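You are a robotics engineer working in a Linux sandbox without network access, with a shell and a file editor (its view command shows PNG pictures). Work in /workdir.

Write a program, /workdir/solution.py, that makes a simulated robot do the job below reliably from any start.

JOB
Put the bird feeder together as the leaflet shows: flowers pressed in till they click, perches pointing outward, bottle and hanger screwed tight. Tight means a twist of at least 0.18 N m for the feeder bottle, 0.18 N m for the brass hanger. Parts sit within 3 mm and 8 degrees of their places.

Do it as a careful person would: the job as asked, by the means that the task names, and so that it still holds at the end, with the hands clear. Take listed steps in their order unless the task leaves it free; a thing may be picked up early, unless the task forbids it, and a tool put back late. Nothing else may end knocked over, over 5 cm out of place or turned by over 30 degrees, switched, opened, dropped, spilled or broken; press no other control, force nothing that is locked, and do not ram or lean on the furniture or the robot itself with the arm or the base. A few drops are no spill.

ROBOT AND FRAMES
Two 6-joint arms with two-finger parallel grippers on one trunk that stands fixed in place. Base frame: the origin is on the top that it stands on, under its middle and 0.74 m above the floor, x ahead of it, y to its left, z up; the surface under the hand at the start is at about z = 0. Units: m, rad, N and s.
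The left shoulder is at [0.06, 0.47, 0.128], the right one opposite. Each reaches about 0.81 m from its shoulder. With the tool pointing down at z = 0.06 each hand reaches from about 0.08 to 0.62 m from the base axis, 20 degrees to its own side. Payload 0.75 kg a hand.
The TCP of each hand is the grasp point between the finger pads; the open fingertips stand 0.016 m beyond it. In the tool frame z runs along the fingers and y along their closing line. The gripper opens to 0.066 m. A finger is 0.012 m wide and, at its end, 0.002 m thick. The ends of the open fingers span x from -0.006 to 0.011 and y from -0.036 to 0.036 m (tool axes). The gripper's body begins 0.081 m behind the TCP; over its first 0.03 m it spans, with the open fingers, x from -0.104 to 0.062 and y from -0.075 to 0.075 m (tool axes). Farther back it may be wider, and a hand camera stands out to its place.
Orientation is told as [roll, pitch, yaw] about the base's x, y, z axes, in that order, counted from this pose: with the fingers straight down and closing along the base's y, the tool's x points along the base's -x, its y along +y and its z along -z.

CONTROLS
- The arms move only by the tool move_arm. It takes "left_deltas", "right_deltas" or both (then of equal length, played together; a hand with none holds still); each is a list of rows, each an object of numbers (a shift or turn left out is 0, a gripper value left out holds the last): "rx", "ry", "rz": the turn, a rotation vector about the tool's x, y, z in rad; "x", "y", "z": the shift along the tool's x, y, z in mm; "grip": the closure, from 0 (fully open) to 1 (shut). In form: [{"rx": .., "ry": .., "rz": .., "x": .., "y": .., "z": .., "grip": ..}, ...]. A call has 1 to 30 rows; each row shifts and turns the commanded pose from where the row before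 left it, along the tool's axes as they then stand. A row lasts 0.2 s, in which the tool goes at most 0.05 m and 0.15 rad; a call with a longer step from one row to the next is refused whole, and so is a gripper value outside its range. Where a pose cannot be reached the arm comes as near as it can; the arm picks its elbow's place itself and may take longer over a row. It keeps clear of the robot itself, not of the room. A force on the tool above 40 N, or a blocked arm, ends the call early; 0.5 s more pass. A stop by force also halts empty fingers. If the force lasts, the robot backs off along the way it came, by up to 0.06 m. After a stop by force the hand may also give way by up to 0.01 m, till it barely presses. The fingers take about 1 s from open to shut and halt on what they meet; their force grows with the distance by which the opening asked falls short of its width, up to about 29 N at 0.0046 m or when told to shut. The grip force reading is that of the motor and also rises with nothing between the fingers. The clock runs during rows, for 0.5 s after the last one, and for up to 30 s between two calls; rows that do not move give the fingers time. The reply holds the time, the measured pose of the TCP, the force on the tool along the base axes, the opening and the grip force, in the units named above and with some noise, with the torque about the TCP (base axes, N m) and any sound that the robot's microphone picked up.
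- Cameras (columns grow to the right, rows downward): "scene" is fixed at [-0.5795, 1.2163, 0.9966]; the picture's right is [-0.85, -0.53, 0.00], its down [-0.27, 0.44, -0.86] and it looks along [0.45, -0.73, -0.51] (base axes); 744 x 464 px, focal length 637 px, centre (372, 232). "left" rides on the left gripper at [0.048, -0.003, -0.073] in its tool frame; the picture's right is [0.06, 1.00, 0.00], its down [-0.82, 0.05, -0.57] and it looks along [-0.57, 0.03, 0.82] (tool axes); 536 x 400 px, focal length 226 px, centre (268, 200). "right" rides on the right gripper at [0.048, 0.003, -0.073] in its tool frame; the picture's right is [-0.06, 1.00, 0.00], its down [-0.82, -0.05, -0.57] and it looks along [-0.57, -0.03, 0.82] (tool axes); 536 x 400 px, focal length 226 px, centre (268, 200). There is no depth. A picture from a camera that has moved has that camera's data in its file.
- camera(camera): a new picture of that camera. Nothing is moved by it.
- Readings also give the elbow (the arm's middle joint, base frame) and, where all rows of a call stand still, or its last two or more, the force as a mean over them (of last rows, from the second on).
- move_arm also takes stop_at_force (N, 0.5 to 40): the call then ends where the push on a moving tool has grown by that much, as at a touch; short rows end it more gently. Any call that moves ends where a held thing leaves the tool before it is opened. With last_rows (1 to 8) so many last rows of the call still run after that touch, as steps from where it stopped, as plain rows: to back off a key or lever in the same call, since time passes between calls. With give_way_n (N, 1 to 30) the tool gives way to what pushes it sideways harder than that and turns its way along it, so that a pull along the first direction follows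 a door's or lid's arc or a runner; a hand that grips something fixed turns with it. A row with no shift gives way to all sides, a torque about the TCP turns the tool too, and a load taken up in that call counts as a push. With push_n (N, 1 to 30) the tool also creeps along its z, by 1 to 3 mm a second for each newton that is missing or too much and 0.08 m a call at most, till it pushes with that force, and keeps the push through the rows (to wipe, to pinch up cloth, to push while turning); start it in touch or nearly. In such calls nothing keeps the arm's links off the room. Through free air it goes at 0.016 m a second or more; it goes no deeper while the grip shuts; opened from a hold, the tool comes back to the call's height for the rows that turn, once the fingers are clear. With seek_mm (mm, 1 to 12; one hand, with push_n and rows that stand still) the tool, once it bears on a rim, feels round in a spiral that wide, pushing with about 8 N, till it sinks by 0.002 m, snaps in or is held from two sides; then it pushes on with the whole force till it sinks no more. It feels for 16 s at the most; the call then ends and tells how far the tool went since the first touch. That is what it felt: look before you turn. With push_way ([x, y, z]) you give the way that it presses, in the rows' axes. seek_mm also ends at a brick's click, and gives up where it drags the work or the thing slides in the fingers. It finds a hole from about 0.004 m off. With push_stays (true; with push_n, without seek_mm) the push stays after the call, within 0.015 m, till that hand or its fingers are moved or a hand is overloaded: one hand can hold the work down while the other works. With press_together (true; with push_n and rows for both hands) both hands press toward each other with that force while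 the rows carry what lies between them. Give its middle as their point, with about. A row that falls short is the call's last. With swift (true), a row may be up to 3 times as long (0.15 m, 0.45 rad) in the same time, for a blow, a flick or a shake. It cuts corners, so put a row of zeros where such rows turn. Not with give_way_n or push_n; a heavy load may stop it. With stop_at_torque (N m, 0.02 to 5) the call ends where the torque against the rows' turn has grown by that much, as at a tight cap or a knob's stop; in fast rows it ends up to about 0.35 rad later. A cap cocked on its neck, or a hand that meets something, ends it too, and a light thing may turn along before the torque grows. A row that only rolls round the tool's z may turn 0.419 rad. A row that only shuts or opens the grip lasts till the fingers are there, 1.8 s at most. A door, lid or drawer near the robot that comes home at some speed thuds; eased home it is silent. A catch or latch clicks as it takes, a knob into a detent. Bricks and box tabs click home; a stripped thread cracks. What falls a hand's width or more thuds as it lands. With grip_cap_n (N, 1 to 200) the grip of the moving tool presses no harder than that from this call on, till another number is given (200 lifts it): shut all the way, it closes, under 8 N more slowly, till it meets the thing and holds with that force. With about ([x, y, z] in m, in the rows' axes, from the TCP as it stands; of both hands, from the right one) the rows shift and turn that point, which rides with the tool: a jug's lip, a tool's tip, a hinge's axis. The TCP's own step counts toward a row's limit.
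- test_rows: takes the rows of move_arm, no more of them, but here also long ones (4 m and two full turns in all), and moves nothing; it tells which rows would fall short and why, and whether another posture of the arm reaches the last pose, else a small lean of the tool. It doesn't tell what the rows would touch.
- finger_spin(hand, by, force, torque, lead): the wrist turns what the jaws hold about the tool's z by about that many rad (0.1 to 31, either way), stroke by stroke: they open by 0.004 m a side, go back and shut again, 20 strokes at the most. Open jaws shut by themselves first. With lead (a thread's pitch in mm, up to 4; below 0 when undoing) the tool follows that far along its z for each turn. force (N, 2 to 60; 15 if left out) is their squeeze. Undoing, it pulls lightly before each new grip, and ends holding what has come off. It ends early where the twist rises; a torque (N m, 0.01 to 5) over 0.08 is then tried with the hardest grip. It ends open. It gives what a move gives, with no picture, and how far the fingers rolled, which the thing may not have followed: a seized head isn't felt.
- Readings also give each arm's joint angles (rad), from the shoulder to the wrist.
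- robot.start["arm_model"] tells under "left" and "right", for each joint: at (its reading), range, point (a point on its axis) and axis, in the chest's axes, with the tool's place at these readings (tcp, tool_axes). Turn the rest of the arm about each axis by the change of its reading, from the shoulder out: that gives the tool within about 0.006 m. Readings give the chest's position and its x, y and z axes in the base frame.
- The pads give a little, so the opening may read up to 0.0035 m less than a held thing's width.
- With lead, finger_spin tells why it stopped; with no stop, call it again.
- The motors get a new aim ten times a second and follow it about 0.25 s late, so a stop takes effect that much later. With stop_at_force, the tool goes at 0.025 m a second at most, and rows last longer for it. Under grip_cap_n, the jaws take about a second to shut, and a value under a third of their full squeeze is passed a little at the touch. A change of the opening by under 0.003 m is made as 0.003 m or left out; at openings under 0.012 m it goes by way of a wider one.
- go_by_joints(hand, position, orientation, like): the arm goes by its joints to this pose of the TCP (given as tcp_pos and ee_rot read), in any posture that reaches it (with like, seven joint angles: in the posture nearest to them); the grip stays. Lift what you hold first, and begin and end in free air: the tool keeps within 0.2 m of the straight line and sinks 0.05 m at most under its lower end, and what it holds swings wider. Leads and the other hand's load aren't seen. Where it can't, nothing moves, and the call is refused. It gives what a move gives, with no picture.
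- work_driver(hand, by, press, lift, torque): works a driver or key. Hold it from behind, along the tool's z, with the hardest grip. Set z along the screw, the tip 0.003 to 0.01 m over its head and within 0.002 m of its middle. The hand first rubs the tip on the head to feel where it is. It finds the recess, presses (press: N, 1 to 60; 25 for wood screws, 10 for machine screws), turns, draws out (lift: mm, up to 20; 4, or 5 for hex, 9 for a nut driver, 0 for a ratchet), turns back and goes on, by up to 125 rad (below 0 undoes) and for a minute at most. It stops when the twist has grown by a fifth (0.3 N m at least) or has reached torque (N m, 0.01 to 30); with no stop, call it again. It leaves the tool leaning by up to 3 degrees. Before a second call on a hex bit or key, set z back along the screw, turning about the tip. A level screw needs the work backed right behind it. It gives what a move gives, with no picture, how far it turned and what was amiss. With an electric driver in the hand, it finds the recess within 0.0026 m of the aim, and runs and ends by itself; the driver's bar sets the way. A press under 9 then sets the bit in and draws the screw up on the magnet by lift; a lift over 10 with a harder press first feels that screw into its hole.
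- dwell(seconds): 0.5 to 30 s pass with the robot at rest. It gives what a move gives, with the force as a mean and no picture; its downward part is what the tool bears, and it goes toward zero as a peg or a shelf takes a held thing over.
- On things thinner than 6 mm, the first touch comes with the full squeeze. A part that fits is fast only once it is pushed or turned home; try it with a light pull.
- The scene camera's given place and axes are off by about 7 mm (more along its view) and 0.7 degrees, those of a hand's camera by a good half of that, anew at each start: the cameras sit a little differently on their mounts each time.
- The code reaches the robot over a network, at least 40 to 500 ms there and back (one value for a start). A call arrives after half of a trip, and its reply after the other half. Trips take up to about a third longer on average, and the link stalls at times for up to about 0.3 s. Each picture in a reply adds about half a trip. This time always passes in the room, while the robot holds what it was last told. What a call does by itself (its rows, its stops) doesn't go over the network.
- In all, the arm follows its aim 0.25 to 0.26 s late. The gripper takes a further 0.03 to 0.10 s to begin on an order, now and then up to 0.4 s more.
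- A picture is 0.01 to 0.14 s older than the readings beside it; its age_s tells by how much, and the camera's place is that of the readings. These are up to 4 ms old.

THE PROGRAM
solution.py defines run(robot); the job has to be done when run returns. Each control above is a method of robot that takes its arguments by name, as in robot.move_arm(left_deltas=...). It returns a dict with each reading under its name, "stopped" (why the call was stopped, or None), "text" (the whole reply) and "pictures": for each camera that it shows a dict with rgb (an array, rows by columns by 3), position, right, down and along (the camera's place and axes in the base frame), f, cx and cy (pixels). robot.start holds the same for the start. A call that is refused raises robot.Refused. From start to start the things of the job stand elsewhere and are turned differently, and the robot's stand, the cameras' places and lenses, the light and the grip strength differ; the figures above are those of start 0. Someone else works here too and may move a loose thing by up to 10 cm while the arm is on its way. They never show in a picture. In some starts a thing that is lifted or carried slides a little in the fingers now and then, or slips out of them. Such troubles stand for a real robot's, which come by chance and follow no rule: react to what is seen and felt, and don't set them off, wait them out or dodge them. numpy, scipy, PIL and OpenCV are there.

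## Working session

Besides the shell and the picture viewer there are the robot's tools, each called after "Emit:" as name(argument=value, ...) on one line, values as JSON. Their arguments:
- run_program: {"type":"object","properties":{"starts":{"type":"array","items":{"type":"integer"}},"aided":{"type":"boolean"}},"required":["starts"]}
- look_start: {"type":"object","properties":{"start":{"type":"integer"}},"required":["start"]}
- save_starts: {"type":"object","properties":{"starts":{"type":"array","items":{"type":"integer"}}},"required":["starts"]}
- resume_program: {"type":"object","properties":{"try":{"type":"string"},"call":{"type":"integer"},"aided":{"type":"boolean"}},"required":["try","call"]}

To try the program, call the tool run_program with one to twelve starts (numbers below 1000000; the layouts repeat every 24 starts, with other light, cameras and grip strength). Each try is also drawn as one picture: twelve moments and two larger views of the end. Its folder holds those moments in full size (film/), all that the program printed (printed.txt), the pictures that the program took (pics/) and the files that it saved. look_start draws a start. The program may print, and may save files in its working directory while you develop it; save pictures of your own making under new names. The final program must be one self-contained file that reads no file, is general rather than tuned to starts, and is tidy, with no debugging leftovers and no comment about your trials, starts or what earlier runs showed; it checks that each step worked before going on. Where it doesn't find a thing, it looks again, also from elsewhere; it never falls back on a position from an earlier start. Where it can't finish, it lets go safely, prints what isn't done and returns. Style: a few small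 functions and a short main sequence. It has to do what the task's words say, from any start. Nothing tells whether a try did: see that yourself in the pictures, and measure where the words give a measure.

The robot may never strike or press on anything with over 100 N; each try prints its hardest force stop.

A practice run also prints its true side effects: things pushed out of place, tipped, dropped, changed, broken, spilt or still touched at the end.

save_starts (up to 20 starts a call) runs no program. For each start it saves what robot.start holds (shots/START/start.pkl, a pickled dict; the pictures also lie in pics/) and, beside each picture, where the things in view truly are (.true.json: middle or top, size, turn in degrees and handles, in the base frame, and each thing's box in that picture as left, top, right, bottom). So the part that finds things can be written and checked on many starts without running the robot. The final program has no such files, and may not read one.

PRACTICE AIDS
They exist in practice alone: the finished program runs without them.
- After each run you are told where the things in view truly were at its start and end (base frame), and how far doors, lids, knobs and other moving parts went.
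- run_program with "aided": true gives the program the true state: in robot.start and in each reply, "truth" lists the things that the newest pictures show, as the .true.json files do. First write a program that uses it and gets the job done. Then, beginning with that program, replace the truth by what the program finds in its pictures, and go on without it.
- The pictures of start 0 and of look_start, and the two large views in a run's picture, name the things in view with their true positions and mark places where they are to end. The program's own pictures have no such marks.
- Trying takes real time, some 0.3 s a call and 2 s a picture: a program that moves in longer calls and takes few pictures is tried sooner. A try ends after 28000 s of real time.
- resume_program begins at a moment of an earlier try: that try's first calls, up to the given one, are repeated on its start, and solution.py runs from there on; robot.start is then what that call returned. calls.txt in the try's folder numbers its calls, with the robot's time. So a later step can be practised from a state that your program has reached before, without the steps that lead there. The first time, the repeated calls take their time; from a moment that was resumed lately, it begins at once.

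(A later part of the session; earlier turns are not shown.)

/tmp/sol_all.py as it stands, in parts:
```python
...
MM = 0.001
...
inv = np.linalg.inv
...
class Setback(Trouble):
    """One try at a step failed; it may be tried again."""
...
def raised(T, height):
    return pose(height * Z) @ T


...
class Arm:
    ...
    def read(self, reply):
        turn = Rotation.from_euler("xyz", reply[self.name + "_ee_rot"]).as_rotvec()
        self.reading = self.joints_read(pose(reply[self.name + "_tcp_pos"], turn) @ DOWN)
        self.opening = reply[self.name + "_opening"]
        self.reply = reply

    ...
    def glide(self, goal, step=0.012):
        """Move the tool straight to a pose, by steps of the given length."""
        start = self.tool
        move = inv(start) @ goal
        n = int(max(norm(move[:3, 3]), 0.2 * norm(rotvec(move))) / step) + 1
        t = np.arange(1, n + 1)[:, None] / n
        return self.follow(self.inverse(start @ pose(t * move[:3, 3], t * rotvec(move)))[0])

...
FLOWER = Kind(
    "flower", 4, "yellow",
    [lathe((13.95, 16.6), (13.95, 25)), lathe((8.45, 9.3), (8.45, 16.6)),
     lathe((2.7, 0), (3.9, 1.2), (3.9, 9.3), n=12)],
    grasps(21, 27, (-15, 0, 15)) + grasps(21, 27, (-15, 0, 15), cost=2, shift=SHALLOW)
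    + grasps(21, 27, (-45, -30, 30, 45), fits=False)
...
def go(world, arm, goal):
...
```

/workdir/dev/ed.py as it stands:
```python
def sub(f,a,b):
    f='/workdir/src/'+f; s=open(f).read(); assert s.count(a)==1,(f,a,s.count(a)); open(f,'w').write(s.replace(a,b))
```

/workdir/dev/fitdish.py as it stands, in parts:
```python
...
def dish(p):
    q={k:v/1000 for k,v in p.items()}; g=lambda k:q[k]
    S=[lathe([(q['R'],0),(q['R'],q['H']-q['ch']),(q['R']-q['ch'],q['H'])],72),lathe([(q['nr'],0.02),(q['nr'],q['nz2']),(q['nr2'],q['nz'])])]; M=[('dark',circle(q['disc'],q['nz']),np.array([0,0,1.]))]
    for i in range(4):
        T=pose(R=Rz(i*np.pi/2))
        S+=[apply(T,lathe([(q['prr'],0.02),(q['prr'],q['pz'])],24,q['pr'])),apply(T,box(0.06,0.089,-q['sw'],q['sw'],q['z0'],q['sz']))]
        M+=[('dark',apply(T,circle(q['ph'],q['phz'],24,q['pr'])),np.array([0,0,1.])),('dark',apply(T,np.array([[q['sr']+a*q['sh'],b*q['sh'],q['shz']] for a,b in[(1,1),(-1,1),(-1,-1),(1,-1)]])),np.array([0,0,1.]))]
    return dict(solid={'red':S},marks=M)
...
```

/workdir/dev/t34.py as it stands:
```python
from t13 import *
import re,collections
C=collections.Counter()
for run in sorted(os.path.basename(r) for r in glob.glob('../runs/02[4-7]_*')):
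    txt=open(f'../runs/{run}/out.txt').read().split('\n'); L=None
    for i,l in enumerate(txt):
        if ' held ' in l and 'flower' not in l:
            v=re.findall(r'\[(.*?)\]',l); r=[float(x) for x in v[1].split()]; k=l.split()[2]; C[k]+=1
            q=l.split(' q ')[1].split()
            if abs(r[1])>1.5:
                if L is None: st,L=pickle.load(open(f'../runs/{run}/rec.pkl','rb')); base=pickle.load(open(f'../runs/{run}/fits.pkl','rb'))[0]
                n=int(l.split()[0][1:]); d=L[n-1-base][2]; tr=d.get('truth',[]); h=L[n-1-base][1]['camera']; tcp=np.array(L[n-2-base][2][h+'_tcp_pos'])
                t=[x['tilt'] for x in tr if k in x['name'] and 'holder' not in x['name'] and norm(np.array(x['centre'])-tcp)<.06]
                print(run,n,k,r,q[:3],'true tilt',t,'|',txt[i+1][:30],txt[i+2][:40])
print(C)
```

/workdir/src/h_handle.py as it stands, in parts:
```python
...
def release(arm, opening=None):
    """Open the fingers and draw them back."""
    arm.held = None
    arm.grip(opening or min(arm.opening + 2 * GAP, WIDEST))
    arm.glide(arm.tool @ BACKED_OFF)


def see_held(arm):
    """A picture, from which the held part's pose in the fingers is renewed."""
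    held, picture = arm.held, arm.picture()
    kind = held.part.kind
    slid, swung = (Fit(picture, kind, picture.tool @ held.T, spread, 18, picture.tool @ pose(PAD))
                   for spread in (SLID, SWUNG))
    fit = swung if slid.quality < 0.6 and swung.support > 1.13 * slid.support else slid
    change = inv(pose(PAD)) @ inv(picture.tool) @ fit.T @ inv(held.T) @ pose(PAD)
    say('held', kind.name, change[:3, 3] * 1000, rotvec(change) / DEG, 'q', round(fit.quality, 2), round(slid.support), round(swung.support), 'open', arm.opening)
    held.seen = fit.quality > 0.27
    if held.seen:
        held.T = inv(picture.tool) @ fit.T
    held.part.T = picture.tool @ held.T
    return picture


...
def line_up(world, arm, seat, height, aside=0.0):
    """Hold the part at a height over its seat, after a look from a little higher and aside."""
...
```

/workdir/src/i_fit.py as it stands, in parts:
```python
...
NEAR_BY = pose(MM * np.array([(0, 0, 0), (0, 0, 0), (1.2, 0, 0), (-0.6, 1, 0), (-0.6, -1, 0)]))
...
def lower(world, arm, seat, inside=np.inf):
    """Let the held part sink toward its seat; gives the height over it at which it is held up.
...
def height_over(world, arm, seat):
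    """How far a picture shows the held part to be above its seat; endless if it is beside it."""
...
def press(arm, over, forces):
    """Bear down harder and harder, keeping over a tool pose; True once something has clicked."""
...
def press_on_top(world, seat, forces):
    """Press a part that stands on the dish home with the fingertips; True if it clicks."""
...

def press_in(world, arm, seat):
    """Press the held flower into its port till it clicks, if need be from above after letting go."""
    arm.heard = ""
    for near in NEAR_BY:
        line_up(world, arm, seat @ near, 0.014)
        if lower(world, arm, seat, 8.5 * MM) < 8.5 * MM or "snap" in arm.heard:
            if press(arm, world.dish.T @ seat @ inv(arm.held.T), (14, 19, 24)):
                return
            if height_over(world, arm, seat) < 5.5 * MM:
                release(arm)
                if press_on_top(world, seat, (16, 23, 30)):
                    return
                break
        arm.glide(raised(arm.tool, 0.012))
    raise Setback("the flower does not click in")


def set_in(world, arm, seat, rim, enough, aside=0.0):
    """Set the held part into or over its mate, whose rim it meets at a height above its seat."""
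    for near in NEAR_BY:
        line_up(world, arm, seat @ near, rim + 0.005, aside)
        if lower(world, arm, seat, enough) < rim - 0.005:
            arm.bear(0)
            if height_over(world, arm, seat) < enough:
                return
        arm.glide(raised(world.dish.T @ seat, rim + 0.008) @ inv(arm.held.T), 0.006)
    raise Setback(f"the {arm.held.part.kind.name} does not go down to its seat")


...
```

```bash
cd /workdir/dev; sed -i "s/if ' held ' in l and/if l.split()[1:2]==['held'] and/" t34.py; python t34.py
```

```text
024_start52 335 perch [0.59, 14.93, -1.67] ['0.54', '39', '44'] true tilt [25] | #337 put [-1.73 -3.09  0.51] [ #343 plan perch [ 372.49 -345.79    8.59
024_start65 336 perch [0.06, 2.68, 0.03] ['0.6', '33', '44'] true tilt [4] | #336 dish [-0.45  0.45 -0.45]  #340 lined [-0.14 -0.32  0.55]
024_start65 351 perch [0.07, 1.91, 0.03] ['0.49', '29', '37'] true tilt [4] | #351 SETBACK the dish is not w #354 held perch [-0.6  -0.01  0.61] [ 0.
024_start65 396 perch [0.12, 3.63, -0.06] ['0.81', '39', '56'] true tilt [30] | #398 put [ 0.28  0.38 -0.85] [ #409 plan perch [ 493.27 -232.95    9.32
024_start65 629 hanger [3.14, 1.94, -0.88] ['0.61', '96', '117'] true tilt [28] | #631 put [-0.72  0.21 -2.08] [ #640 plan hanger [114.7  -79.14  22.66] 
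025_start33 235 perch [0.19, -6.39, -0.47] ['0.76', '62', '76'] true tilt [7] | #235 dish [ 0.44  0.41 -1.45]  #240 lined [ 0.59 -0.64 -0.92]
025_start33 403 seal [-1.77, -2.73, -0.25] ['0.48', '105', '121'] true tilt [5] | #403 over [ 0.53 -0.5   2.34]  #406 in place seal [ 0.63 -0.35 -0.  ] [
025_start46 214 perch [0.03, -3.55, -0.04] ['0.9', '65', '85'] true tilt [1] | #214 dish [0.08 0.15 0.42] [ 1 #216 lined [-0.37  0.13 -0.95]
025_start68 305 perch [-0.21, -3.51, 0.27] ['0.88', '64', '80'] true tilt [0] | #305 dish [-0.49  0.82 -0.56]  #307 lined [0.33 0.08 0.05]
025_start68 923 moat [0.96, 6.69, -0.36] ['0.9', '103', '256'] true tilt [8] | #923 dish [ 0.27 -0.23 -0.22]  #928 lined [-0.06 -0.32  0.69]
026_start43 677 hanger [-1.14, -11.4, 1.83] ['0.34', '27', '32'] true tilt [0] | #677 over [5.77 2.9  3.52] [   #681 in place hanger [-0.23  0.04 -0.77]
026_start45 352 perch [0.17, -2.02, -0.18] ['0.84', '57', '70'] true tilt [1] | #352 dish [-0.13 -0.28  1.59]  #356 lined [0.02 0.16 0.22]
026_start45 387 perch [-0.46, -3.96, -0.34] ['0.84', '69', '79'] true tilt [0] | #387 dish [-0.11  0.24  0.06]  #389 lined [-0.01 -0.08 -1.5 ]
026_start45 458 perch [0.1, 1.73, 0.35] ['0.58', '39', '44'] true tilt [3] | #458 dish [0.59 0.02 1.51] [-0 #465 lined [ 0.34 -0.74 -1.45]
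026_start45 782 hanger [-0.41, -3.33, 1.6] ['0.48', '48', '58'] true tilt [0] | #782 over [0.86 0.02 4.93] [-2 #786 in place hanger [-0.28 -0.2  -1.3 ]
026_start47 452 seal [0.08, -12.21, -0.57] ['0.52', '105', '120'] true tilt [11] | #452 over [0.61 0.06 6.29] [ - #455 in place seal [ 0.46 -0.07  1.02] [
026_start55 314 perch [0.07, 1.98, -0.55] ['0.76', '51', '64'] true tilt [3] | #314 dish [ 0.6  -0.11  0.12]  #317 lined [-0.48 -0.15 -0.31]
026_start55 415 perch [-0.5, 2.63, 1.02] ['0.83', '76', '92'] true tilt [25] | #417 put [-1.22  1.79 -1.26] [ #424 plan perch [  96.93 -274.6     7.68
026_start55 435 perch [0.01, -1.65, -0.14] ['0.61', '44', '52'] true tilt [1] | #435 dish [ 0.33  0.49 -0.08]  #439 lined [-0.02 -0.49 -1.27]
027_start100 629 hanger [-3.18, 3.44, 1.93] ['0.58', '93', '121'] true tilt [] | #631 put [ 0.93  0.85 -0.4 ] [ #636 plan hanger [ 319.87 -367.48   22.3
027_start102 380 perch [-0.43, 3.45, -0.74] ['0.47', '27', '33'] true tilt [] | #380 dish [ 0.49  0.21 -1.24]  #381 lined [-0.55 -0.44 -0.09]
027_start103 277 perch [0.08, -2.3, 0.27] ['0.68', '46', '58'] true tilt [] | #277 over [-0.4   2.09  1.21]  #280 in place perch [-0.15  1.58  0.08] 
027_start103 332 perch [-0.35, 1.65, 0.06] ['0.47', '32', '39'] true tilt [] | #332 dish [ 0.54  0.23 -0.21]  #335 lined [ 0.29 -0.55 -1.4 ]
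027_start103 445 seal [0.5, -5.92, -0.98] ['0.46', '88', '100'] true tilt [] | #445 over [ 0.62 -0.22 -1.03]  #448 in place seal [-0.01 -0.21  0.46] [
027_start104 404 perch [0.19, -1.74, -0.2] ['0.44', '24', '33'] true tilt [] | #404 over [-0.5  -0.13  0.32]  #407 in place perch [-0.28 -0.4  -0.32] 
027_start104 441 seal [-0.24, -5.82, -1.1] ['0.47', '86', '98'] true tilt [] | #441 over [-0.25 -0.51 -0.52]  #444 in place seal [-0.56 -0.5   0.65] [
027_start104 642 hanger [-0.53, -4.7, 0.86] ['0.54', '53', '64'] true tilt [] | #642 over [1.33 1.1  5.6 ] [-2 #646 in place hanger [ 0.16  0.3  -1.83]
027_start105 381 perch [-0.22, -1.65, 0.2] ['0.8', '44', '64'] true tilt [] | #383 put [ 3.45  0.06 -1.46] [ #390 plan perch [160.62 -94.06   7.73] 2
027_start106 350 perch [-0.31, 2.03, -0.24] ['0.67', '51', '59'] true tilt [] | #350 over [-0.08  0.4   0.28]  #353 in place perch [-0.35  0.15  0.38] 
027_start97 304 perch [-0.1, 4.07, -0.68] ['0.7', '52', '61'] true tilt [] | #304 dish [-0.4   0.27  0.29]  #306 lined [-0.05  0.46  1.13]
027_start97 621 hanger [3.75, 2.38, -1.71] ['0.6', '105', '125'] true tilt [] | #623 put [-0.73  1.31 -2.02] [ #629 plan hanger [ 256.18 -395.99   22.4
027_start97 640 hanger [-2.23, -10.63, -0.06] ['0.32', '25', '31'] true tilt [] | #640 dish [-1.06 -0.19 -0.48]  #646 lined [-0.56  0.31 -0.19]
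027_start97 649 hanger [-1.47, 10.29, 0.41] ['0.43', '22', '46'] true tilt [] | #651 put [ 0.73 -1.66  1.72] [ #667 plan hanger [ 259.81 -393.63   22.0
027_start98 742 hanger [-4.27, 1.68, 1.49] ['0.6', '129', '149'] true tilt [] | #744 put [ 1.61  1.45 -1.6 ] [ #749 plan hanger [ 184.1  -321.15   22.5
027_start99 259 perch [0.27, 7.76, 0.47] ['0.62', '43', '50'] true tilt [] | #259 dish [-0.35 -0.82 -0.05]  #260 lined [-0.72 -0.29  0.78]
Counter({'perch': 268, 'bottle': 67, 'hanger': 64, 'moat': 51, 'seal': 46, 'dish': 30})
```

```bash
cd /workdir/dev; python - <<'E'
from ed import sub
sub('h_handle.py','''    fit = swung if slid.quality < 0.6 and swung.support > 1.13 * slid.support else slid
''','''    clearly = slid.quality < 0.6 and swung.quality > 0.4 and swung.support > 1.13 * slid.support
    fit = swung if clearly and kind is not FLOWER else slid     # a flower's swing does not show
''')
s=open('../src/i_fit.py').read(); a=s.index('def press_in('); b=s.index('def set_in(')
sub('i_fit.py',s[a:b],'''def press_in(world, arm, seat):
    """Press the held flower into its port till it clicks, if need be from above after letting go."""
    arm.heard = ""
    for near in NEAR_BY:
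        line_up(world, arm, seat @ near, 0.014)
        if lower(world, arm, seat, 7.2 * MM) < 7.5 * MM or "snap" in arm.heard:
            break
        arm.glide(raised(arm.tool, 0.012))
    else:
        raise Setback("the flower does not find its port")
    if press(arm, world.dish.T @ seat @ inv(arm.held.T), (14, 19, 24)):
        return
    if height_over(world, arm, seat) < 5.5 * MM:
        release(arm)
        if press_on_top(world, seat, (16, 23, 30)):
            return
    raise Setback("the flower does not click in")


''')
E
cd ..; rm -rf src_v6b; cp -r src src_v7; cd dev; python t17.py 027_start103 027_start97 027_start100 027_start104 027_start106 026_start43 2>&1 | grep "cpu\|<<<\|hanger"; cd ..; ./mk.sh
```

```text
027_start103 cpu 25 12
    flower [212. 290.  12.] t 0 0 votes 1.12 err 5.8 z 0.013 <<<<
    hanger [ 509. -254.   10.] t 108 108 votes 2.92 err 2.7 z 0.009 
    perch [ 158. -346.    8.] t 26 26 votes 0.47 err 245.3 z 0.008 <<<<
027_start97 cpu 20 12
    bottle [466. 258.  29.] t 91 90 votes 5.16 err 10.2 z 0.029 <<<<
    moat [172. 330.  10.] t 0 0 votes 2.2 err 6.5 z 0.011 <<<<
    seal [377. 373.   4.] t 1 0 votes 2.35 err 9.9 z 0.005 <<<<
    flower [355. 161.  12.] t 0 0 votes 5.51 err 5.7 z 0.013 <<<<
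    hanger [ 227. -398.   10.] t 108 108 votes 1.77 err 7.5 z 0.009 <<<<
    perch [ 400. -355.    8.] t 26 26 votes 0.82 err 8.6 z 0.008 <<<<
    perch [ 481. -221.    8.] t 26 26 votes 0.6 err 7.7 z 0.008 <<<<
    perch [ 402. -504.    8.] t 26 26 votes 0.44 err 11.1 z 0.008 <<<<
    perch [ 503. -311.    8.] t 26 26 votes 0.25 err 8.5 z 0.008 <<<<
027_start100 cpu 19 12
    flower [479. 149.  12.] t 0 0 votes 3.84 err 5.2 z 0.013 <<<<
    flower [540. 369.  13.] t 180 0 votes 1.42 err 15.6 z 0.013 <<<<
    hanger [ 207. -435.    9.] t 109 108 votes 1.39 err 4.3 z 0.009 
    perch [ 492. -185.    8.] t 26 26 votes 0.93 err 6.1 z 0.008 <<<<
027_start104 cpu 25 12
    hanger [ 543. -198.    9.] t 107 108 votes 2.29 err 4.8 z 0.009 
027_start106 cpu 26 12
    bottle [494. 363.  29.] t 90 90 votes 3.99 err 5.1 z 0.029 <<<<
    seal [491.  66.   5.] t 2 0 votes 4.57 err 5.3 z 0.005 <<<<
    hanger [ 267. -426.    9.] t 109 108 votes 2.41 err 1.0 z 0.009 
026_start43 cpu 22 12
    seal [402. 117.   5.] t 2 0 votes 6.29 err 5.5 z 0.005 <<<<
    flower [486. 169.  12.] t 0 0 votes 3.27 err 5.3 z 0.013 <<<<
    hanger [ 140. -235.    9.] t 108 108 votes 1.6 err 5.0 z 0.009 <<<<
    perch [ 275. -172.    8.] t 26 26 votes 1.9 err 5.6 z 0.008 <<<<
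    perch [ 531. -305.    8.] t 26 26 votes 0.99 err 6.6 z 0.008 <<<<
    perch [ 311. -450.    8.] t 26 26 votes 0.64 err 5.8 z 0.008 <<<<
```

Emit:
run_program(starts=[108,109,110,111,112,113,114,115,116,117,118,119])

```text
start 108: the program ran to its end; ended at 1574 s after 793 calls; force stops 0; side effects: none; picture: runs/029_start108/film.png
truly, at the start (base frame, m): feeder dish middle [0.325, 0.048, 0.022], turned 18.0 degrees; black perch middle [0.326, -0.37, 0.008], turned -21.0 degrees; black perch middle [0.08, -0.113, 0.008], turned -158.0 degrees; black perch middle [0.132, -0.336, 0.008], turned 149.0 degrees; black perch middle [0.42, -0.206, 0.008], turned 45.0 degrees; white seal middle [0.076, 0.17, 0.005], turned -57.0 degrees; green ant moat middle [0.22, 0.438, 0.011], turned -103.0 degrees; yellow flower middle [0.508, 0.27, 0.013], turned -16.0 degrees; yellow flower middle [0.426, 0.259, 0.013], turned -114.0 degrees; yellow flower middle [0.363, 0.217, 0.013], turned 21.0 degrees; yellow flower middle [0.118, -0.012, 0.013], turned 89.0 degrees; feeder bottle middle [0.364, 0.464, 0.029], turned -155.0 degrees; brass hanger middle [0.239, -0.432, 0.009], turned 179.0 degrees; perch holder middle [0.28, -0.185, 0.009], turned -90.0 degrees; flower holder middle [0.23, 0.26, 0.008], turned -90.0 degrees; leaflet middle [0.59, -0.077, 0.133], turned -80.0 degrees
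truly, at the end (base frame, m): feeder dish middle [0.27, 0.022, 0.022], turned -168.0 degrees; black perch middle [0.177, 0.002, 0.025], turned -168.0 degrees; black perch middle [0.363, 0.042, 0.025], turned 14.0 degrees; black perch middle [0.25, 0.115, 0.025], turned 104.0 degrees; black perch middle [0.29, -0.071, 0.025], turned -77.0 degrees; white seal middle [0.27, 0.023, 0.028], turned -92.0 degrees; green ant moat middle [0.27, 0.021, 0.169], turned 57.0 degrees; yellow flower middle [0.281, -0.027, 0.039], turned 99.0 degrees; yellow flower middle [0.319, 0.033, 0.039], turned -66.0 degrees; yellow flower middle [0.26, 0.071, 0.039], turned -10.0 degrees; yellow flower middle [0.221, 0.012, 0.039], turned -122.0 degrees; feeder bottle middle [0.27, 0.022, 0.111], turned 20.0 degrees; brass hanger middle [0.27, 0.022, 0.203], turned -109.0 degrees; flower holder middle [0.23, 0.26, 0.008], turned -90.0 degrees; perch holder middle [0.28, -0.185, 0.009], turned -90.0 degrees
Setback: the flower is not where it was
Setback: the right arm is blocked on its way
Setback: the hanger has turned in the fingers
The feeder is put together.
calls 793 pics 144 t 1573.7 cpu 159 MB 319

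start 109: the program ran to its end; ended at 2196 s after 985 calls; force stops 1, the hardest at 60 N; side effects: none; picture: runs/029_start109/film.png
truly, at the start (base frame, m): feeder dish middle [0.328, -0.096, 0.022], turned 64.0 degrees; black perch middle [0.15, -0.136, 0.008], turned -67.0 degrees; black perch middle [0.529, -0.294, 0.008], turned 41.0 degrees; black perch middle [0.201, -0.472, 0.008], turned -116.0 degrees; black perch middle [0.159, -0.333, 0.008], turned -169.0 degrees; white seal middle [0.375, 0.317, 0.005], turned 149.0 degrees; green ant moat middle [0.108, 0.075, 0.011], turned -135.0 degrees; yellow flower middle [0.213, 0.136, 0.013], turned -137.0 degrees; yellow flower middle [0.117, 0.29, 0.013], turned -146.0 degrees; yellow flower middle [0.263, 0.192, 0.013], turned -175.0 degrees; yellow flower middle [0.497, -0.167, 0.013], turned 91.0 degrees; feeder bottle middle [0.552, 0.185, 0.029], turned 5.0 degrees; brass hanger middle [0.403, -0.46, 0.009], turned -73.0 degrees; flower holder middle [0.355, 0.122, 0.008], turned -97.0 degrees; perch holder middle [0.33, -0.335, 0.009], turned -90.0 degrees; leaflet middle [0.704, -0.14, 0.133], turned -93.0 degrees
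truly, at the end (base frame, m): feeder dish middle [0.288, -0.225, 0.033], turned 145.0 degrees; black perch middle [0.343, -0.148, 0.02], turned 53.0 degrees; black perch middle [0.211, -0.17, 0.025], turned 146.0 degrees; black perch middle [0.366, -0.277, 0.048], turned -32.0 degrees; black perch middle [0.233, -0.299, 0.052], turned -126.0 degrees; white seal middle [0.288, -0.223, 0.039], turned 54.0 degrees; green ant moat middle [0.287, -0.195, 0.178], turned -69.0 degrees; yellow flower middle [0.247, -0.193, 0.044], turned 94.0 degrees; yellow flower middle [0.259, -0.261, 0.058], turned 89.0 degrees; yellow flower middle [0.317, -0.182, 0.042], turned -163.0 degrees; yellow flower middle [0.329, -0.25, 0.055], turned 55.0 degrees; feeder bottle middle [0.288, -0.207, 0.121], turned -151.0 degrees; brass hanger middle [0.288, -0.187, 0.214], turned 169.0 degrees; perch holder middle [0.33, -0.335, 0.009], turned -90.0 degrees
Setback: the flower was not gripped as meant
Setback: the hanger has turned in the fingers
Setback: the hanger slipped out of the fingers
Setback: the dish is not to be seen
Setback: the dish is not to be seen
Setback: the dish is not to be seen
Setback: the dish is not to be seen
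Setback: the dish is not to be seen
Setback: the dish is not to be seen
Setback: the dish is not to be seen
Setback: the dish is not to be seen
Stopped, as there were too many setbacks: 1 x hanger not fitted.
calls 985 pics 243 t 2196.0 cpu 251 MB 439

start 110: the program ran to its end; ended at 1236 s after 678 calls; force stops 0; side effects: none; picture: runs/029_start110/film.png
truly, at the start (base frame, m): feeder dish middle [0.412, 0.08, 0.022], turned 90.0 degrees; black perch middle [0.427, -0.281, 0.008], turned 10.0 degrees; black perch middle [0.151, -0.07, 0.008], turned 154.0 degrees; black perch middle [0.452, -0.073, 0.008], turned 144.0 degrees; black perch middle [0.309, -0.336, 0.008], turned 62.0 degrees; white seal middle [0.403, 0.219, 0.005], turned 76.0 degrees; green ant moat middle [0.196, 0.518, 0.011], turned -97.0 degrees; yellow flower middle [0.489, 0.325, 0.013], turned 161.0 degrees; yellow flower middle [0.239, 0.189, 0.013], turned -17.0 degrees; yellow flower middle [0.184, 0.398, 0.013], turned 133.0 degrees; yellow flower middle [0.426, 0.326, 0.013], turned -99.0 degrees; feeder bottle middle [0.343, 0.468, 0.029], turned 150.0 degrees; brass hanger middle [0.497, -0.233, 0.009], turned -81.0 degrees; perch holder middle [0.33, -0.135, 0.009], turned -90.0 degrees; flower holder middle [0.28, 0.31, 0.008], turned -90.0 degrees
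truly, at the end (base frame, m): feeder dish middle [0.227, 0.045, 0.022], turned -86.0 degrees; black perch middle [0.234, -0.05, 0.025], turned -86.0 degrees; black perch middle [0.322, 0.051, 0.025], turned 5.0 degrees; black perch middle [0.221, 0.139, 0.025], turned 96.0 degrees; black perch middle [0.133, 0.038, 0.025], turned -174.0 degrees; white seal middle [0.227, 0.045, 0.028], turned 18.0 degrees; green ant moat middle [0.228, 0.044, 0.169], turned 18.0 degrees; yellow flower middle [0.277, 0.048, 0.039], turned 91.0 degrees; yellow flower middle [0.224, 0.094, 0.039], turned -58.0 degrees; yellow flower middle [0.177, 0.041, 0.039], turned 66.0 degrees; yellow flower middle [0.231, -0.005, 0.039], turned 45.0 degrees; feeder bottle middle [0.227, 0.045, 0.111], turned 47.0 degrees; brass hanger middle [0.227, 0.045, 0.203], turned 64.0 degrees; flower holder middle [0.28, 0.31, 0.008], turned -90.0 degrees; perch holder middle [0.33, -0.135, 0.009], turned -90.0 degrees
The feeder is put together.
calls 678 pics 126 t 1235.7 cpu 143 MB 303

start 111: the program ran to its end; ended at 1203 s after 659 calls; force stops 0; side effects: none; picture: runs/029_start111/film.png
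truly, at the start (base frame, m): feeder dish middle [0.401, -0.002, 0.022], turned -3.0 degrees; black perch middle [0.525, -0.138, 0.008], turned 55.0 degrees; black perch middle [0.109, -0.248, 0.008], turned -29.0 degrees; black perch middle [0.144, -0.148, 0.008], turned -116.0 degrees; black perch middle [0.182, -0.299, 0.008], turned -76.0 degrees; white seal middle [0.424, 0.216, 0.005], turned -88.0 degrees; green ant moat middle [0.514, 0.174, 0.011], turned 118.0 degrees; yellow flower middle [0.386, 0.134, 0.013], turned -75.0 degrees; yellow flower middle [0.147, 0.186, 0.013], turned -116.0 degrees; yellow flower middle [0.423, 0.282, 0.013], turned 38.0 degrees; yellow flower middle [0.443, 0.183, 0.009], turned 15.0 degrees; feeder bottle middle [0.448, 0.395, 0.029], turned -160.0 degrees; brass hanger middle [0.257, -0.441, 0.009], turned -46.0 degrees; flower holder middle [0.28, 0.21, 0.008], turned -90.0 degrees; perch holder middle [0.33, -0.235, 0.009], turned -90.0 degrees; leaflet middle [0.689, 0.053, 0.133], turned -93.0 degrees
truly, at the end (base frame, m): feeder dish middle [0.231, -0.011, 0.022], turned -167.0 degrees; black perch middle [0.323, 0.011, 0.025], turned 13.0 degrees; black perch middle [0.253, -0.103, 0.026], turned -77.0 degrees; black perch middle [0.138, -0.033, 0.025], turned -166.0 degrees; black perch middle [0.209, 0.082, 0.025], turned 103.0 degrees; white seal middle [0.231, -0.01, 0.028], turned 56.0 degrees; green ant moat middle [0.232, -0.01, 0.169], turned 9.0 degrees; yellow flower middle [0.22, 0.038, 0.039], turned -119.0 degrees; yellow flower middle [0.183, -0.022, 0.039], turned 17.0 degrees; yellow flower middle [0.28, 0.001, 0.039], turned -160.0 degrees; yellow flower middle [0.242, -0.06, 0.04],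 turned 163.0 degrees; feeder bottle middle [0.231, -0.011, 0.111], turned 48.0 degrees; brass hanger middle [0.231, -0.011, 0.203], turned -154.0 degrees; perch holder middle [0.33, -0.235, 0.009], turned -90.0 degrees; flower holder middle [0.28, 0.21, 0.008], turned -90.0 degrees
The feeder is put together.
calls 659 pics 124 t 1203.2 cpu 147 MB 294

start 112: the program ran to its end; ended at 1474 s after 703 calls; force stops 0; side effects: none; picture: runs/029_start112/film.png
truly, at the start (base frame, m): feeder dish middle [0.482, 0.116, 0.022], turned -112.0 degrees; black perch middle [0.166, 0.016, 0.008], turned -5.0 degrees; black perch middle [0.563, -0.165, 0.008], turned -6.0 degrees; black perch middle [0.387, -0.489, 0.008], turned -4.0 degrees; black perch middle [0.195, -0.079, 0.008], turned 67.0 degrees; white seal middle [0.142, 0.09, 0.005], turned 136.0 degrees; green ant moat middle [0.189, 0.425, 0.011], turned 76.0 degrees; yellow flower middle [0.407, -0.1, 0.013], turned -83.0 degrees; yellow flower middle [0.266, 0.394, 0.013], turned -158.0 degrees; yellow flower middle [0.484, 0.366, 0.013], turned -143.0 degrees; yellow flower middle [0.259, 0.036, 0.013], turned 40.0 degrees; feeder bottle middle [0.401, 0.459, 0.029], turned 6.0 degrees; brass hanger middle [0.287, -0.407, 0.009], turned 6.0 degrees; flower holder middle [0.28, 0.21, 0.008], turned -90.0 degrees; perch holder middle [0.33, -0.235, 0.009], turned -90.0 degrees; leaflet middle [0.726, -0.037, 0.133], turned -90.0 degrees
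truly, at the end (base frame, m): feeder dish middle [0.242, -0.02, 0.022], turned -169.0 degrees; black perch middle [0.148, -0.037, 0.025], turned -169.0 degrees; black perch middle [0.335, -0.002, 0.025], turned 11.0 degrees; black perch middle [0.26, -0.113, 0.025], turned -79.0 degrees; black perch middle [0.223, 0.073, 0.025], turned 104.0 degrees; white seal middle [0.242, -0.019, 0.028], turned -110.0 degrees; green ant moat middle [0.242, -0.02, 0.169], turned 161.0 degrees; yellow flower middle [0.251, -0.069, 0.039], turned 63.0 degrees; yellow flower middle [0.232, 0.029, 0.039], turned 151.0 degrees; yellow flower middle [0.192, -0.029, 0.039], turned -8.0 degrees; yellow flower middle [0.291, -0.01, 0.039], turned 172.0 degrees; feeder bottle middle [0.242, -0.02, 0.111], turned -84.0 degrees; brass hanger middle [0.242, -0.02, 0.203], turned 25.0 degrees; perch holder middle [0.33, -0.235, 0.009], turned -90.0 degrees; flower holder middle [0.28, 0.21, 0.008], turned -90.0 degrees
The feeder is put together.
calls 703 pics 121 t 1473.7 cpu 139 MB 272

start 113: the program ran to its end; ended at 1950 s after 942 calls; force stops 0; side effects: none; picture: runs/029_start113/film.png
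truly, at the start (base frame, m): feeder dish middle [0.354, 0.014, 0.022], turned -163.0 degrees; black perch middle [0.491, -0.233, 0.008], turned 168.0 degrees; black perch middle [0.367, -0.406, 0.008], turned 172.0 degrees; black perch middle [0.194, 0.077, 0.008], turned 107.0 degrees; black perch middle [0.109, -0.135, 0.008], turned 95.0 degrees; white seal middle [0.418, 0.357, 0.005], turned -96.0 degrees; green ant moat middle [0.191, 0.432, 0.011], turned -16.0 degrees; yellow flower middle [0.393, 0.158, 0.013], turned 12.0 degrees; yellow flower middle [0.504, -0.063, 0.013], turned -9.0 degrees; yellow flower middle [0.222, 0.362, 0.013], turned 110.0 degrees; yellow flower middle [0.498, 0.242, 0.013], turned -55.0 degrees; feeder bottle middle [0.531, 0.365, 0.029], turned -71.0 degrees; brass hanger middle [0.099, -0.038, 0.009], turned -83.0 degrees; perch holder middle [0.33, -0.235, 0.009], turned -90.0 degrees; flower holder middle [0.28, 0.21, 0.008], turned -90.0 degrees
truly, at the end (base frame, m): feeder dish middle [0.248, 0.027, 0.022], turned 25.0 degrees; black perch middle [0.287, -0.059, 0.026], turned -65.0 degrees; black perch middle [0.209, 0.113, 0.025], turned 115.0 degrees; black perch middle [0.334, 0.067, 0.025], turned 25.0 degrees; black perch middle [0.162, -0.013, 0.025], turned -155.0 degrees; white seal middle [0.249, 0.027, 0.039], turned -67.0 degrees; green ant moat middle [0.191, 0.432, 0.011], turned -16.0 degrees; yellow flower middle [0.293, 0.048, 0.039], turned 141.0 degrees; yellow flower middle [0.203, 0.006, 0.039], turned -98.0 degrees; yellow flower middle [0.227, 0.073, 0.039], turned 74.0 degrees; yellow flower middle [0.269, -0.018, 0.039], turned -3.0 degrees; feeder bottle middle [0.543, 0.369, 0.029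], turned 19.0 degrees; brass hanger middle [0.099, -0.038, 0.009], turned -83.0 degrees; perch holder middle [0.33, -0.235, 0.009], turned -90.0 degrees; flower holder middle [0.28, 0.21, 0.008], turned -90.0 degrees
Setback: the dish is not where it was
Setback: a seal did not stay in its place
Setback: the seal is not where it was
Setback: the seal is not where it was
Setback: the seal cannot be gripped where it lies
Setback: the seal is not where it was
Setback: the seal is not where it was
Setback: the seal is not where it was
Stopped, as no seal is to be found: 1 x seal not fitted, 1 x bottle not fitted, 1 x moat not fitted, 1 x hanger not fitted.
calls 942 pics 253 t 1949.7 cpu 214 MB 448

start 114: the program ran to its end; ended at 1213 s after 575 calls; force stops 0; side effects: none; picture: runs/029_start114/film.png
truly, at the start (base frame, m): feeder dish middle [0.468, -0.018, 0.022], turned 67.0 degrees; black perch middle [0.478, -0.2, 0.008], turned -120.0 degrees; black perch middle [0.25, -0.089, 0.008], turned 101.0 degrees; black perch middle [0.302, -0.404, 0.008], turned -84.0 degrees; black perch middle [0.107, 0.041, 0.008], turned -138.0 degrees; white seal middle [0.374, 0.307, 0.005], turned -83.0 degrees; green ant moat middle [0.332, 0.394, 0.011], turned -131.0 degrees; yellow flower middle [0.314, 0.013, 0.013], turned 154.0 degrees; yellow flower middle [0.184, 0.382, 0.013], turned 53.0 degrees; yellow flower middle [0.46, 0.24, 0.013], turned -67.0 degrees; yellow flower middle [0.244, -0.039, 0.013], turned -153.0 degrees; feeder bottle middle [0.296, 0.24, 0.029], turned -43.0 degrees; brass hanger middle [0.204, -0.299, 0.009], turned 11.0 degrees; perch holder middle [0.33, -0.235, 0.009], turned -90.0 degrees; flower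 holder middle [0.187, 0.173, 0.008], turned -79.0 degrees; leaflet middle [0.719, -0.103, 0.133], turned -92.0 degrees
truly, at the end (base frame, m): feeder dish middle [0.232, -0.012, 0.022], turned -122.0 degrees; black perch middle [0.283, 0.068, 0.025], turned 58.0 degrees; black perch middle [0.152, 0.038, 0.025], turned 148.0 degrees; black perch middle [0.313, -0.062, 0.025], turned -31.0 degrees; black perch middle [0.099, 0.062, 0.015], turned -141.0 degrees; green ant moat middle [0.332, 0.394, 0.011], turned -131.0 degrees; yellow flower middle [0.19, 0.014, 0.039], turned 0.0 degrees; yellow flower middle [0.259, 0.03, 0.039], turned 51.0 degrees; yellow flower middle [0.275, -0.039, 0.039], turned 111.0 degrees; yellow flower middle [0.206, -0.054, 0.039], turned -136.0 degrees; feeder bottle middle [0.296, 0.24, 0.029], turned -43.0 degrees; brass hanger middle [0.204, -0.299, 0.009], turned 11.0 degrees; perch holder middle [0.33, -0.235, 0.009], turned -90.0 degrees; flower holder middle [0.187, 0.173, 0.008], turned -79.0 degrees
Setback: the perch is not where it was
Setback: there is no way to move the perch
Setback: the fingertips cannot get at a part
Setback: the fingertips cannot get at a part
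Setback: the fingertips cannot get at a part
Setback: the fingertips cannot get at a part
Setback: the fingertips cannot get at a part
Setback: the fingertips cannot get at a part
Setback: the fingertips cannot get at a part
Setback: the fingertips cannot get at a part
Stopped, as there were too many setbacks: 1 x perch not fitted, 1 x seal not fitted, 1 x bottle not fitted, 1 x moat not fitted, 1 x hanger not fitted.
calls 575 pics 149 t 1213.3 cpu 187 MB 318

start 115: the program ran to its end; ended at 1543 s after 731 calls; force stops 0; side effects: none; picture: runs/029_start115/film.png
truly, at the start (base frame, m): feeder dish middle [0.451, -0.077, 0.022], turned -10.0 degrees; black perch middle [0.306, -0.452, 0.008], turned 174.0 degrees; black perch middle [0.27, -0.175, 0.008], turned -153.0 degrees; black perch middle [0.188, -0.127, 0.008], turned -87.0 degrees; black perch middle [0.525, -0.308, 0.008], turned 37.0 degrees; white seal middle [0.399, 0.112, 0.005], turned 76.0 degrees; green ant moat middle [0.193, 0.261, 0.011], turned 98.0 degrees; yellow flower middle [0.38, 0.252, 0.013], turned 29.0 degrees; yellow flower middle [0.267, -0.037, 0.013], turned -175.0 degrees; yellow flower middle [0.483, 0.164, 0.013], turned -118.0 degrees; yellow flower middle [0.302, 0.239, 0.013], turned 75.0 degrees; feeder bottle middle [0.117, 0.04, 0.029], turned 80.0 degrees; brass hanger middle [0.135, -0.237, 0.009], turned -61.0 degrees; flower holder middle [0.28, 0.11, 0.008], turned -90.0 degrees; perch holder middle [0.33, -0.335, 0.009], turned -90.0 degrees
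truly, at the end (base frame, m): feeder dish middle [0.314, -0.066, 0.022], turned -25.0 degrees; black perch middle [0.4, -0.105, 0.025], turned -23.0 degrees; black perch middle [0.353, 0.02, 0.025], turned 66.0 degrees; black perch middle [0.227, -0.027, 0.025], turned 157.0 degrees; black perch middle [0.275, -0.153, 0.025], turned -112.0 degrees; green ant moat middle [0.313, -0.067, 0.169], turned -156.0 degrees; yellow flower middle [0.335, -0.021, 0.039], turned 122.0 degrees; yellow flower middle [0.268, -0.046, 0.039], turned -172.0 degrees; yellow flower middle [0.293, -0.112, 0.039], turned 82.0 degrees; yellow flower middle [0.359, -0.087, 0.039], turned -115.0 degrees; feeder bottle middle [0.314, -0.066, 0.111], turned 35.0 degrees; brass hanger middle [0.314, -0.066, 0.203], turned -172.0 degrees; perch holder middle [0.33, -0.335, 0.009], turned -90.0 degrees
The feeder is put together.
calls 731 pics 140 t 1543.2 cpu 167 MB 317

start 116: the program ran to its end; ended at 1388 s after 745 calls; force stops 0; side effects: none; picture: runs/029_start116/film.png
truly, at the start (base frame, m): feeder dish middle [0.48, -0.007, 0.022], turned -51.0 degrees; black perch middle [0.348, -0.298, 0.019], turned 79.0 degrees; black perch middle [0.182, 0.092, 0.008], turned 131.0 degrees; black perch middle [0.15, -0.335, 0.008], turned -91.0 degrees; black perch middle [0.225, -0.292, 0.008], turned -78.0 degrees; white seal middle [0.421, 0.179, 0.005], turned -109.0 degrees; green ant moat middle [0.291, 0.482, 0.011], turned -49.0 degrees; yellow flower middle [0.301, 0.077, 0.013], turned 169.0 degrees; yellow flower middle [0.289, -0.113, 0.013], turned 136.0 degrees; yellow flower middle [0.183, 0.197, 0.013], turned -86.0 degrees; yellow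 flower middle [0.424, 0.184, 0.009], turned 34.0 degrees; feeder bottle middle [0.463, 0.313, 0.029], turned 15.0 degrees; brass hanger middle [0.341, -0.421, 0.009], turned 3.0 degrees; perch holder middle [0.368, -0.229, 0.009], turned -86.0 degrees; flower holder middle [0.28, 0.21, 0.008], turned -90.0 degrees; leaflet middle [0.741, 0.021, 0.133], turned -89.0 degrees
truly, at the end (base frame, m): feeder dish middle [0.227, -0.05, 0.022], turned 32.0 degrees; black perch middle [0.278, -0.13, 0.025], turned -57.0 degrees; black perch middle [0.147, -0.1, 0.025], turned -147.0 degrees; black perch middle [0.177, 0.031, 0.025], turned 122.0 degrees; black perch middle [0.308, 0.001, 0.025], turned 33.0 degrees; white seal middle [0.227, -0.05, 0.028], turned 13.0 degrees; green ant moat middle [0.226, -0.05, 0.169], turned 89.0 degrees; yellow flower middle [0.27, -0.023, 0.039], turned -81.0 degrees; yellow flower middle [0.185, -0.076, 0.039], turned 126.0 degrees; yellow flower middle [0.201, -0.007, 0.039], turned 13.0 degrees; yellow flower middle [0.254, -0.092, 0.039], turned -48.0 degrees; feeder bottle middle [0.227, -0.05, 0.111], turned 7.0 degrees; brass hanger middle [0.227, -0.05, 0.203], turned -167.0 degrees; perch holder middle [0.368, -0.229, 0.009], turned -86.0 degrees; flower holder middle [0.28, 0.21, 0.008], turned -90.0 degrees
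Setback: the bottle slipped out of the fingers
The feeder is put together.
calls 745 pics 139 t 1388.2 cpu 161 MB 309

start 117: the program ran to its end; ended at 2124 s after 1071 calls; force stops 2, the hardest at 42 N; side effects: none; picture: runs/029_start117/film.png
truly, at the start (base frame, m): feeder dish middle [0.402, -0.002, 0.022], turned -98.0 degrees; black perch middle [0.477, -0.339, 0.008], turned 5.0 degrees; black perch middle [0.084, -0.081, 0.008], turned 132.0 degrees; black perch middle [0.313, -0.452, 0.008], turned -88.0 degrees; black perch middle [0.458, -0.21, 0.008], turned 151.0 degrees; white seal middle [0.411, 0.157, 0.005], turned -120.0 degrees; green ant moat middle [0.316, 0.33, 0.011], turned 130.0 degrees; yellow flower middle [0.231, 0.038, 0.013], turned 69.0 degrees; yellow flower middle [0.182, 0.11, 0.013], turned 67.0 degrees; yellow flower middle [0.171, 0.283, 0.013], turned 31.0 degrees; yellow flower middle [0.428, 0.291, 0.013], turned -115.0 degrees; feeder bottle middle [0.23, 0.457, 0.029], turned 92.0 degrees; brass hanger middle [0.142, -0.288, 0.009], turned 29.0 degrees; perch holder middle [0.33, -0.235, 0.009], turned -90.0 degrees; flower holder middle [0.28, 0.21, 0.008], turned -90.0 degrees; leaflet middle [0.666, 0.075, 0.133], turned -79.0 degrees
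truly, at the end (base frame, m): feeder dish middle [0.219, -0.021, 0.022], turned -65.0 degrees; black perch middle [0.259, -0.108, 0.025], turned -65.0 degrees; black perch middle [0.306, 0.018, 0.025], turned 25.0 degrees; black perch middle [0.179, 0.065, 0.025], turned 116.0 degrees; black perch middle [0.132, -0.06, 0.025], turned -155.0 degrees; white seal middle [0.219, -0.021, 0.028], turned 126.0 degrees; green ant moat middle [0.218, -0.021, 0.169], turned -131.0 degrees; yellow flower middle [0.174, -0.042, 0.039], turned -115.0 degrees; yellow flower middle [0.24, -0.066, 0.04], turned 164.0 degrees; yellow flower middle [0.264, 0.0, 0.039], turned 24.0 degrees; yellow flower middle [0.198, 0.024, 0.039], turned -167.0 degrees; feeder bottle middle [0.219, -0.021, 0.111], turned 7.0 degrees; brass hanger middle [0.219, -0.021, 0.203], turned -163.0 degrees; perch holder middle [0.33, -0.235, 0.009], turned -90.0 degrees; flower holder middle [0.28, 0.209, 0.008], turned -90.0 degrees
Setback: the flower is not where it was
Setback: the flower is not where it was
Setback: the flower does not click in
Setback: the flower does not click in
Setback: there is no way to move the flower
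Setback: there is no way to move the flower
Setback: the perch is not where it was
Setback: the perch is not where it was
The feeder is put together.
calls 1071 pics 215 t 2124.1 cpu 231 MB 399

start 118: the program ran to its end; ended at 1410 s after 643 calls; force stops 0; side effects: none; picture: runs/029_start118/film.png
truly, at the start (base frame, m): feeder dish middle [0.422, 0.064, 0.022], turned 169.0 degrees; black perch middle [0.064, 0.09, 0.008], turned -132.0 degrees; black perch middle [0.147, 0.102, 0.008], turned -175.0 degrees; black perch middle [0.453, -0.144, 0.008], turned 123.0 degrees; black perch middle [0.253, -0.236, 0.015], turned 167.0 degrees; white seal middle [0.243, 0.196, 0.005], turned -157.0 degrees; green ant moat middle [0.203, 0.491, 0.011], turned -83.0 degrees; yellow flower middle [0.452, 0.348, 0.013], turned 86.0 degrees; yellow flower middle [0.502, 0.304, 0.013], turned -70.0 degrees; yellow flower middle [0.327, 0.366, 0.013], turned -138.0 degrees; yellow flower middle [0.349, 0.237, 0.013], turned -2.0 degrees; feeder bottle middle [0.331, 0.525, 0.029], turned -1.0 degrees; brass hanger middle [0.098, -0.154, 0.009], turned 31.0 degrees; perch holder middle [0.28, -0.135, 0.009], turned -90.0 degrees; flower holder middle [0.23, 0.31, 0.008], turned -90.0 degrees; leaflet middle [0.671, 0.039, 0.133], turned -97.0 degrees
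truly, at the end (base frame, m): feeder dish middle [0.292, 0.051, 0.022], turned -118.0 degrees; black perch middle [0.336, 0.135, 0.025], turned 64.0 degrees; black perch middle [0.376, 0.007, 0.025], turned -28.0 degrees; black perch middle [0.208, 0.096, 0.025], turned 152.0 degrees; black perch middle [0.248, -0.032, 0.025], turned -117.0 degrees; white seal middle [0.292, 0.051, 0.028], turned 55.0 degrees; green ant moat middle [0.293, 0.051, 0.169], turned -23.0 degrees; yellow flower middle [0.316, 0.095, 0.039], turned 10.0 degrees; yellow flower middle [0.269, 0.007, 0.039], turned 51.0 degrees; yellow flower middle [0.336, 0.028, 0.039], turned -2.0 degrees; yellow flower middle [0.248, 0.075, 0.039], turned -45.0 degrees; feeder bottle middle [0.292, 0.051, 0.111], turned -12.0 degrees; brass hanger middle [0.292, 0.051, 0.203], turned 63.0 degrees; flower holder middle [0.23, 0.31, 0.008], turned -90.0 degrees; perch holder middle [0.28, -0.135, 0.009], turned -90.0 degrees
The feeder is put together.
calls 643 pics 117 t 1409.7 cpu 138 MB 284

start 119: the program ran to its end; ended at 1396 s after 745 calls; force stops 0; side effects: none; picture: runs/029_start119/film.png
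truly, at the start (base frame, m): feeder dish middle [0.33, 0.1, 0.022], turned -45.0 degrees; black perch middle [0.47, -0.158, 0.008], turned -165.0 degrees; black perch middle [0.141, 0.015, 0.008], turned -167.0 degrees; black perch middle [0.343, -0.307, 0.008], turned -123.0 degrees; black perch middle [0.106, -0.069, 0.008], turned -23.0 degrees; white seal middle [0.487, 0.462, 0.005], turned -176.0 degrees; green ant moat middle [0.066, 0.23, 0.011], turned -144.0 degrees; yellow flower middle [0.444, 0.325, 0.013], turned 5.0 degrees; yellow flower middle [0.156, 0.102, 0.013], turned -112.0 degrees; yellow flower middle [0.514, 0.13, 0.013], turned -27.0 degrees; yellow flower middle [0.499, 0.234, 0.013], turned -73.0 degrees; feeder bottle middle [0.273, 0.452, 0.029], turned -18.0 degrees; brass hanger middle [0.495, -0.074, 0.009], turned 104.0 degrees; perch holder middle [0.33, -0.135, 0.009], turned -90.0 degrees; flower holder middle [0.28, 0.31, 0.008], turned -90.0 degrees; leaflet middle [0.665, 0.134, 0.133], turned -95.0 degrees
truly, at the end (base frame, m): feeder dish middle [0.298, 0.052, 0.022], turned -87.0 degrees; black perch middle [0.292, 0.147, 0.025], turned 94.0 degrees; black perch middle [0.393, 0.058, 0.025], turned 3.0 degrees; black perch middle [0.303, -0.042, 0.025], turned -87.0 degrees; black perch middle [0.203, 0.047, 0.025], turned -177.0 degrees; white seal middle [0.298, 0.052, 0.028], turned 33.0 degrees; green ant moat middle [0.299, 0.052, 0.169], turned 86.0 degrees; yellow flower middle [0.348, 0.055, 0.039], turned -80.0 degrees; yellow flower middle [0.248, 0.049, 0.039], turned -166.0 degrees; yellow flower middle [0.3, 0.002, 0.039], turned -90.0 degrees; yellow flower middle [0.295, 0.102, 0.039], turned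 -87.0 degrees; feeder bottle middle [0.298, 0.052, 0.111], turned 83.0 degrees; brass hanger middle [0.298, 0.052, 0.203], turned 72.0 degrees; flower holder middle [0.28, 0.31, 0.008], turned -90.0 degrees; perch holder middle [0.33, -0.135, 0.009], turned -90.0 degrees
The feeder is put together.
calls 745 pics 132 t 1396.4 cpu 148 MB 303
```

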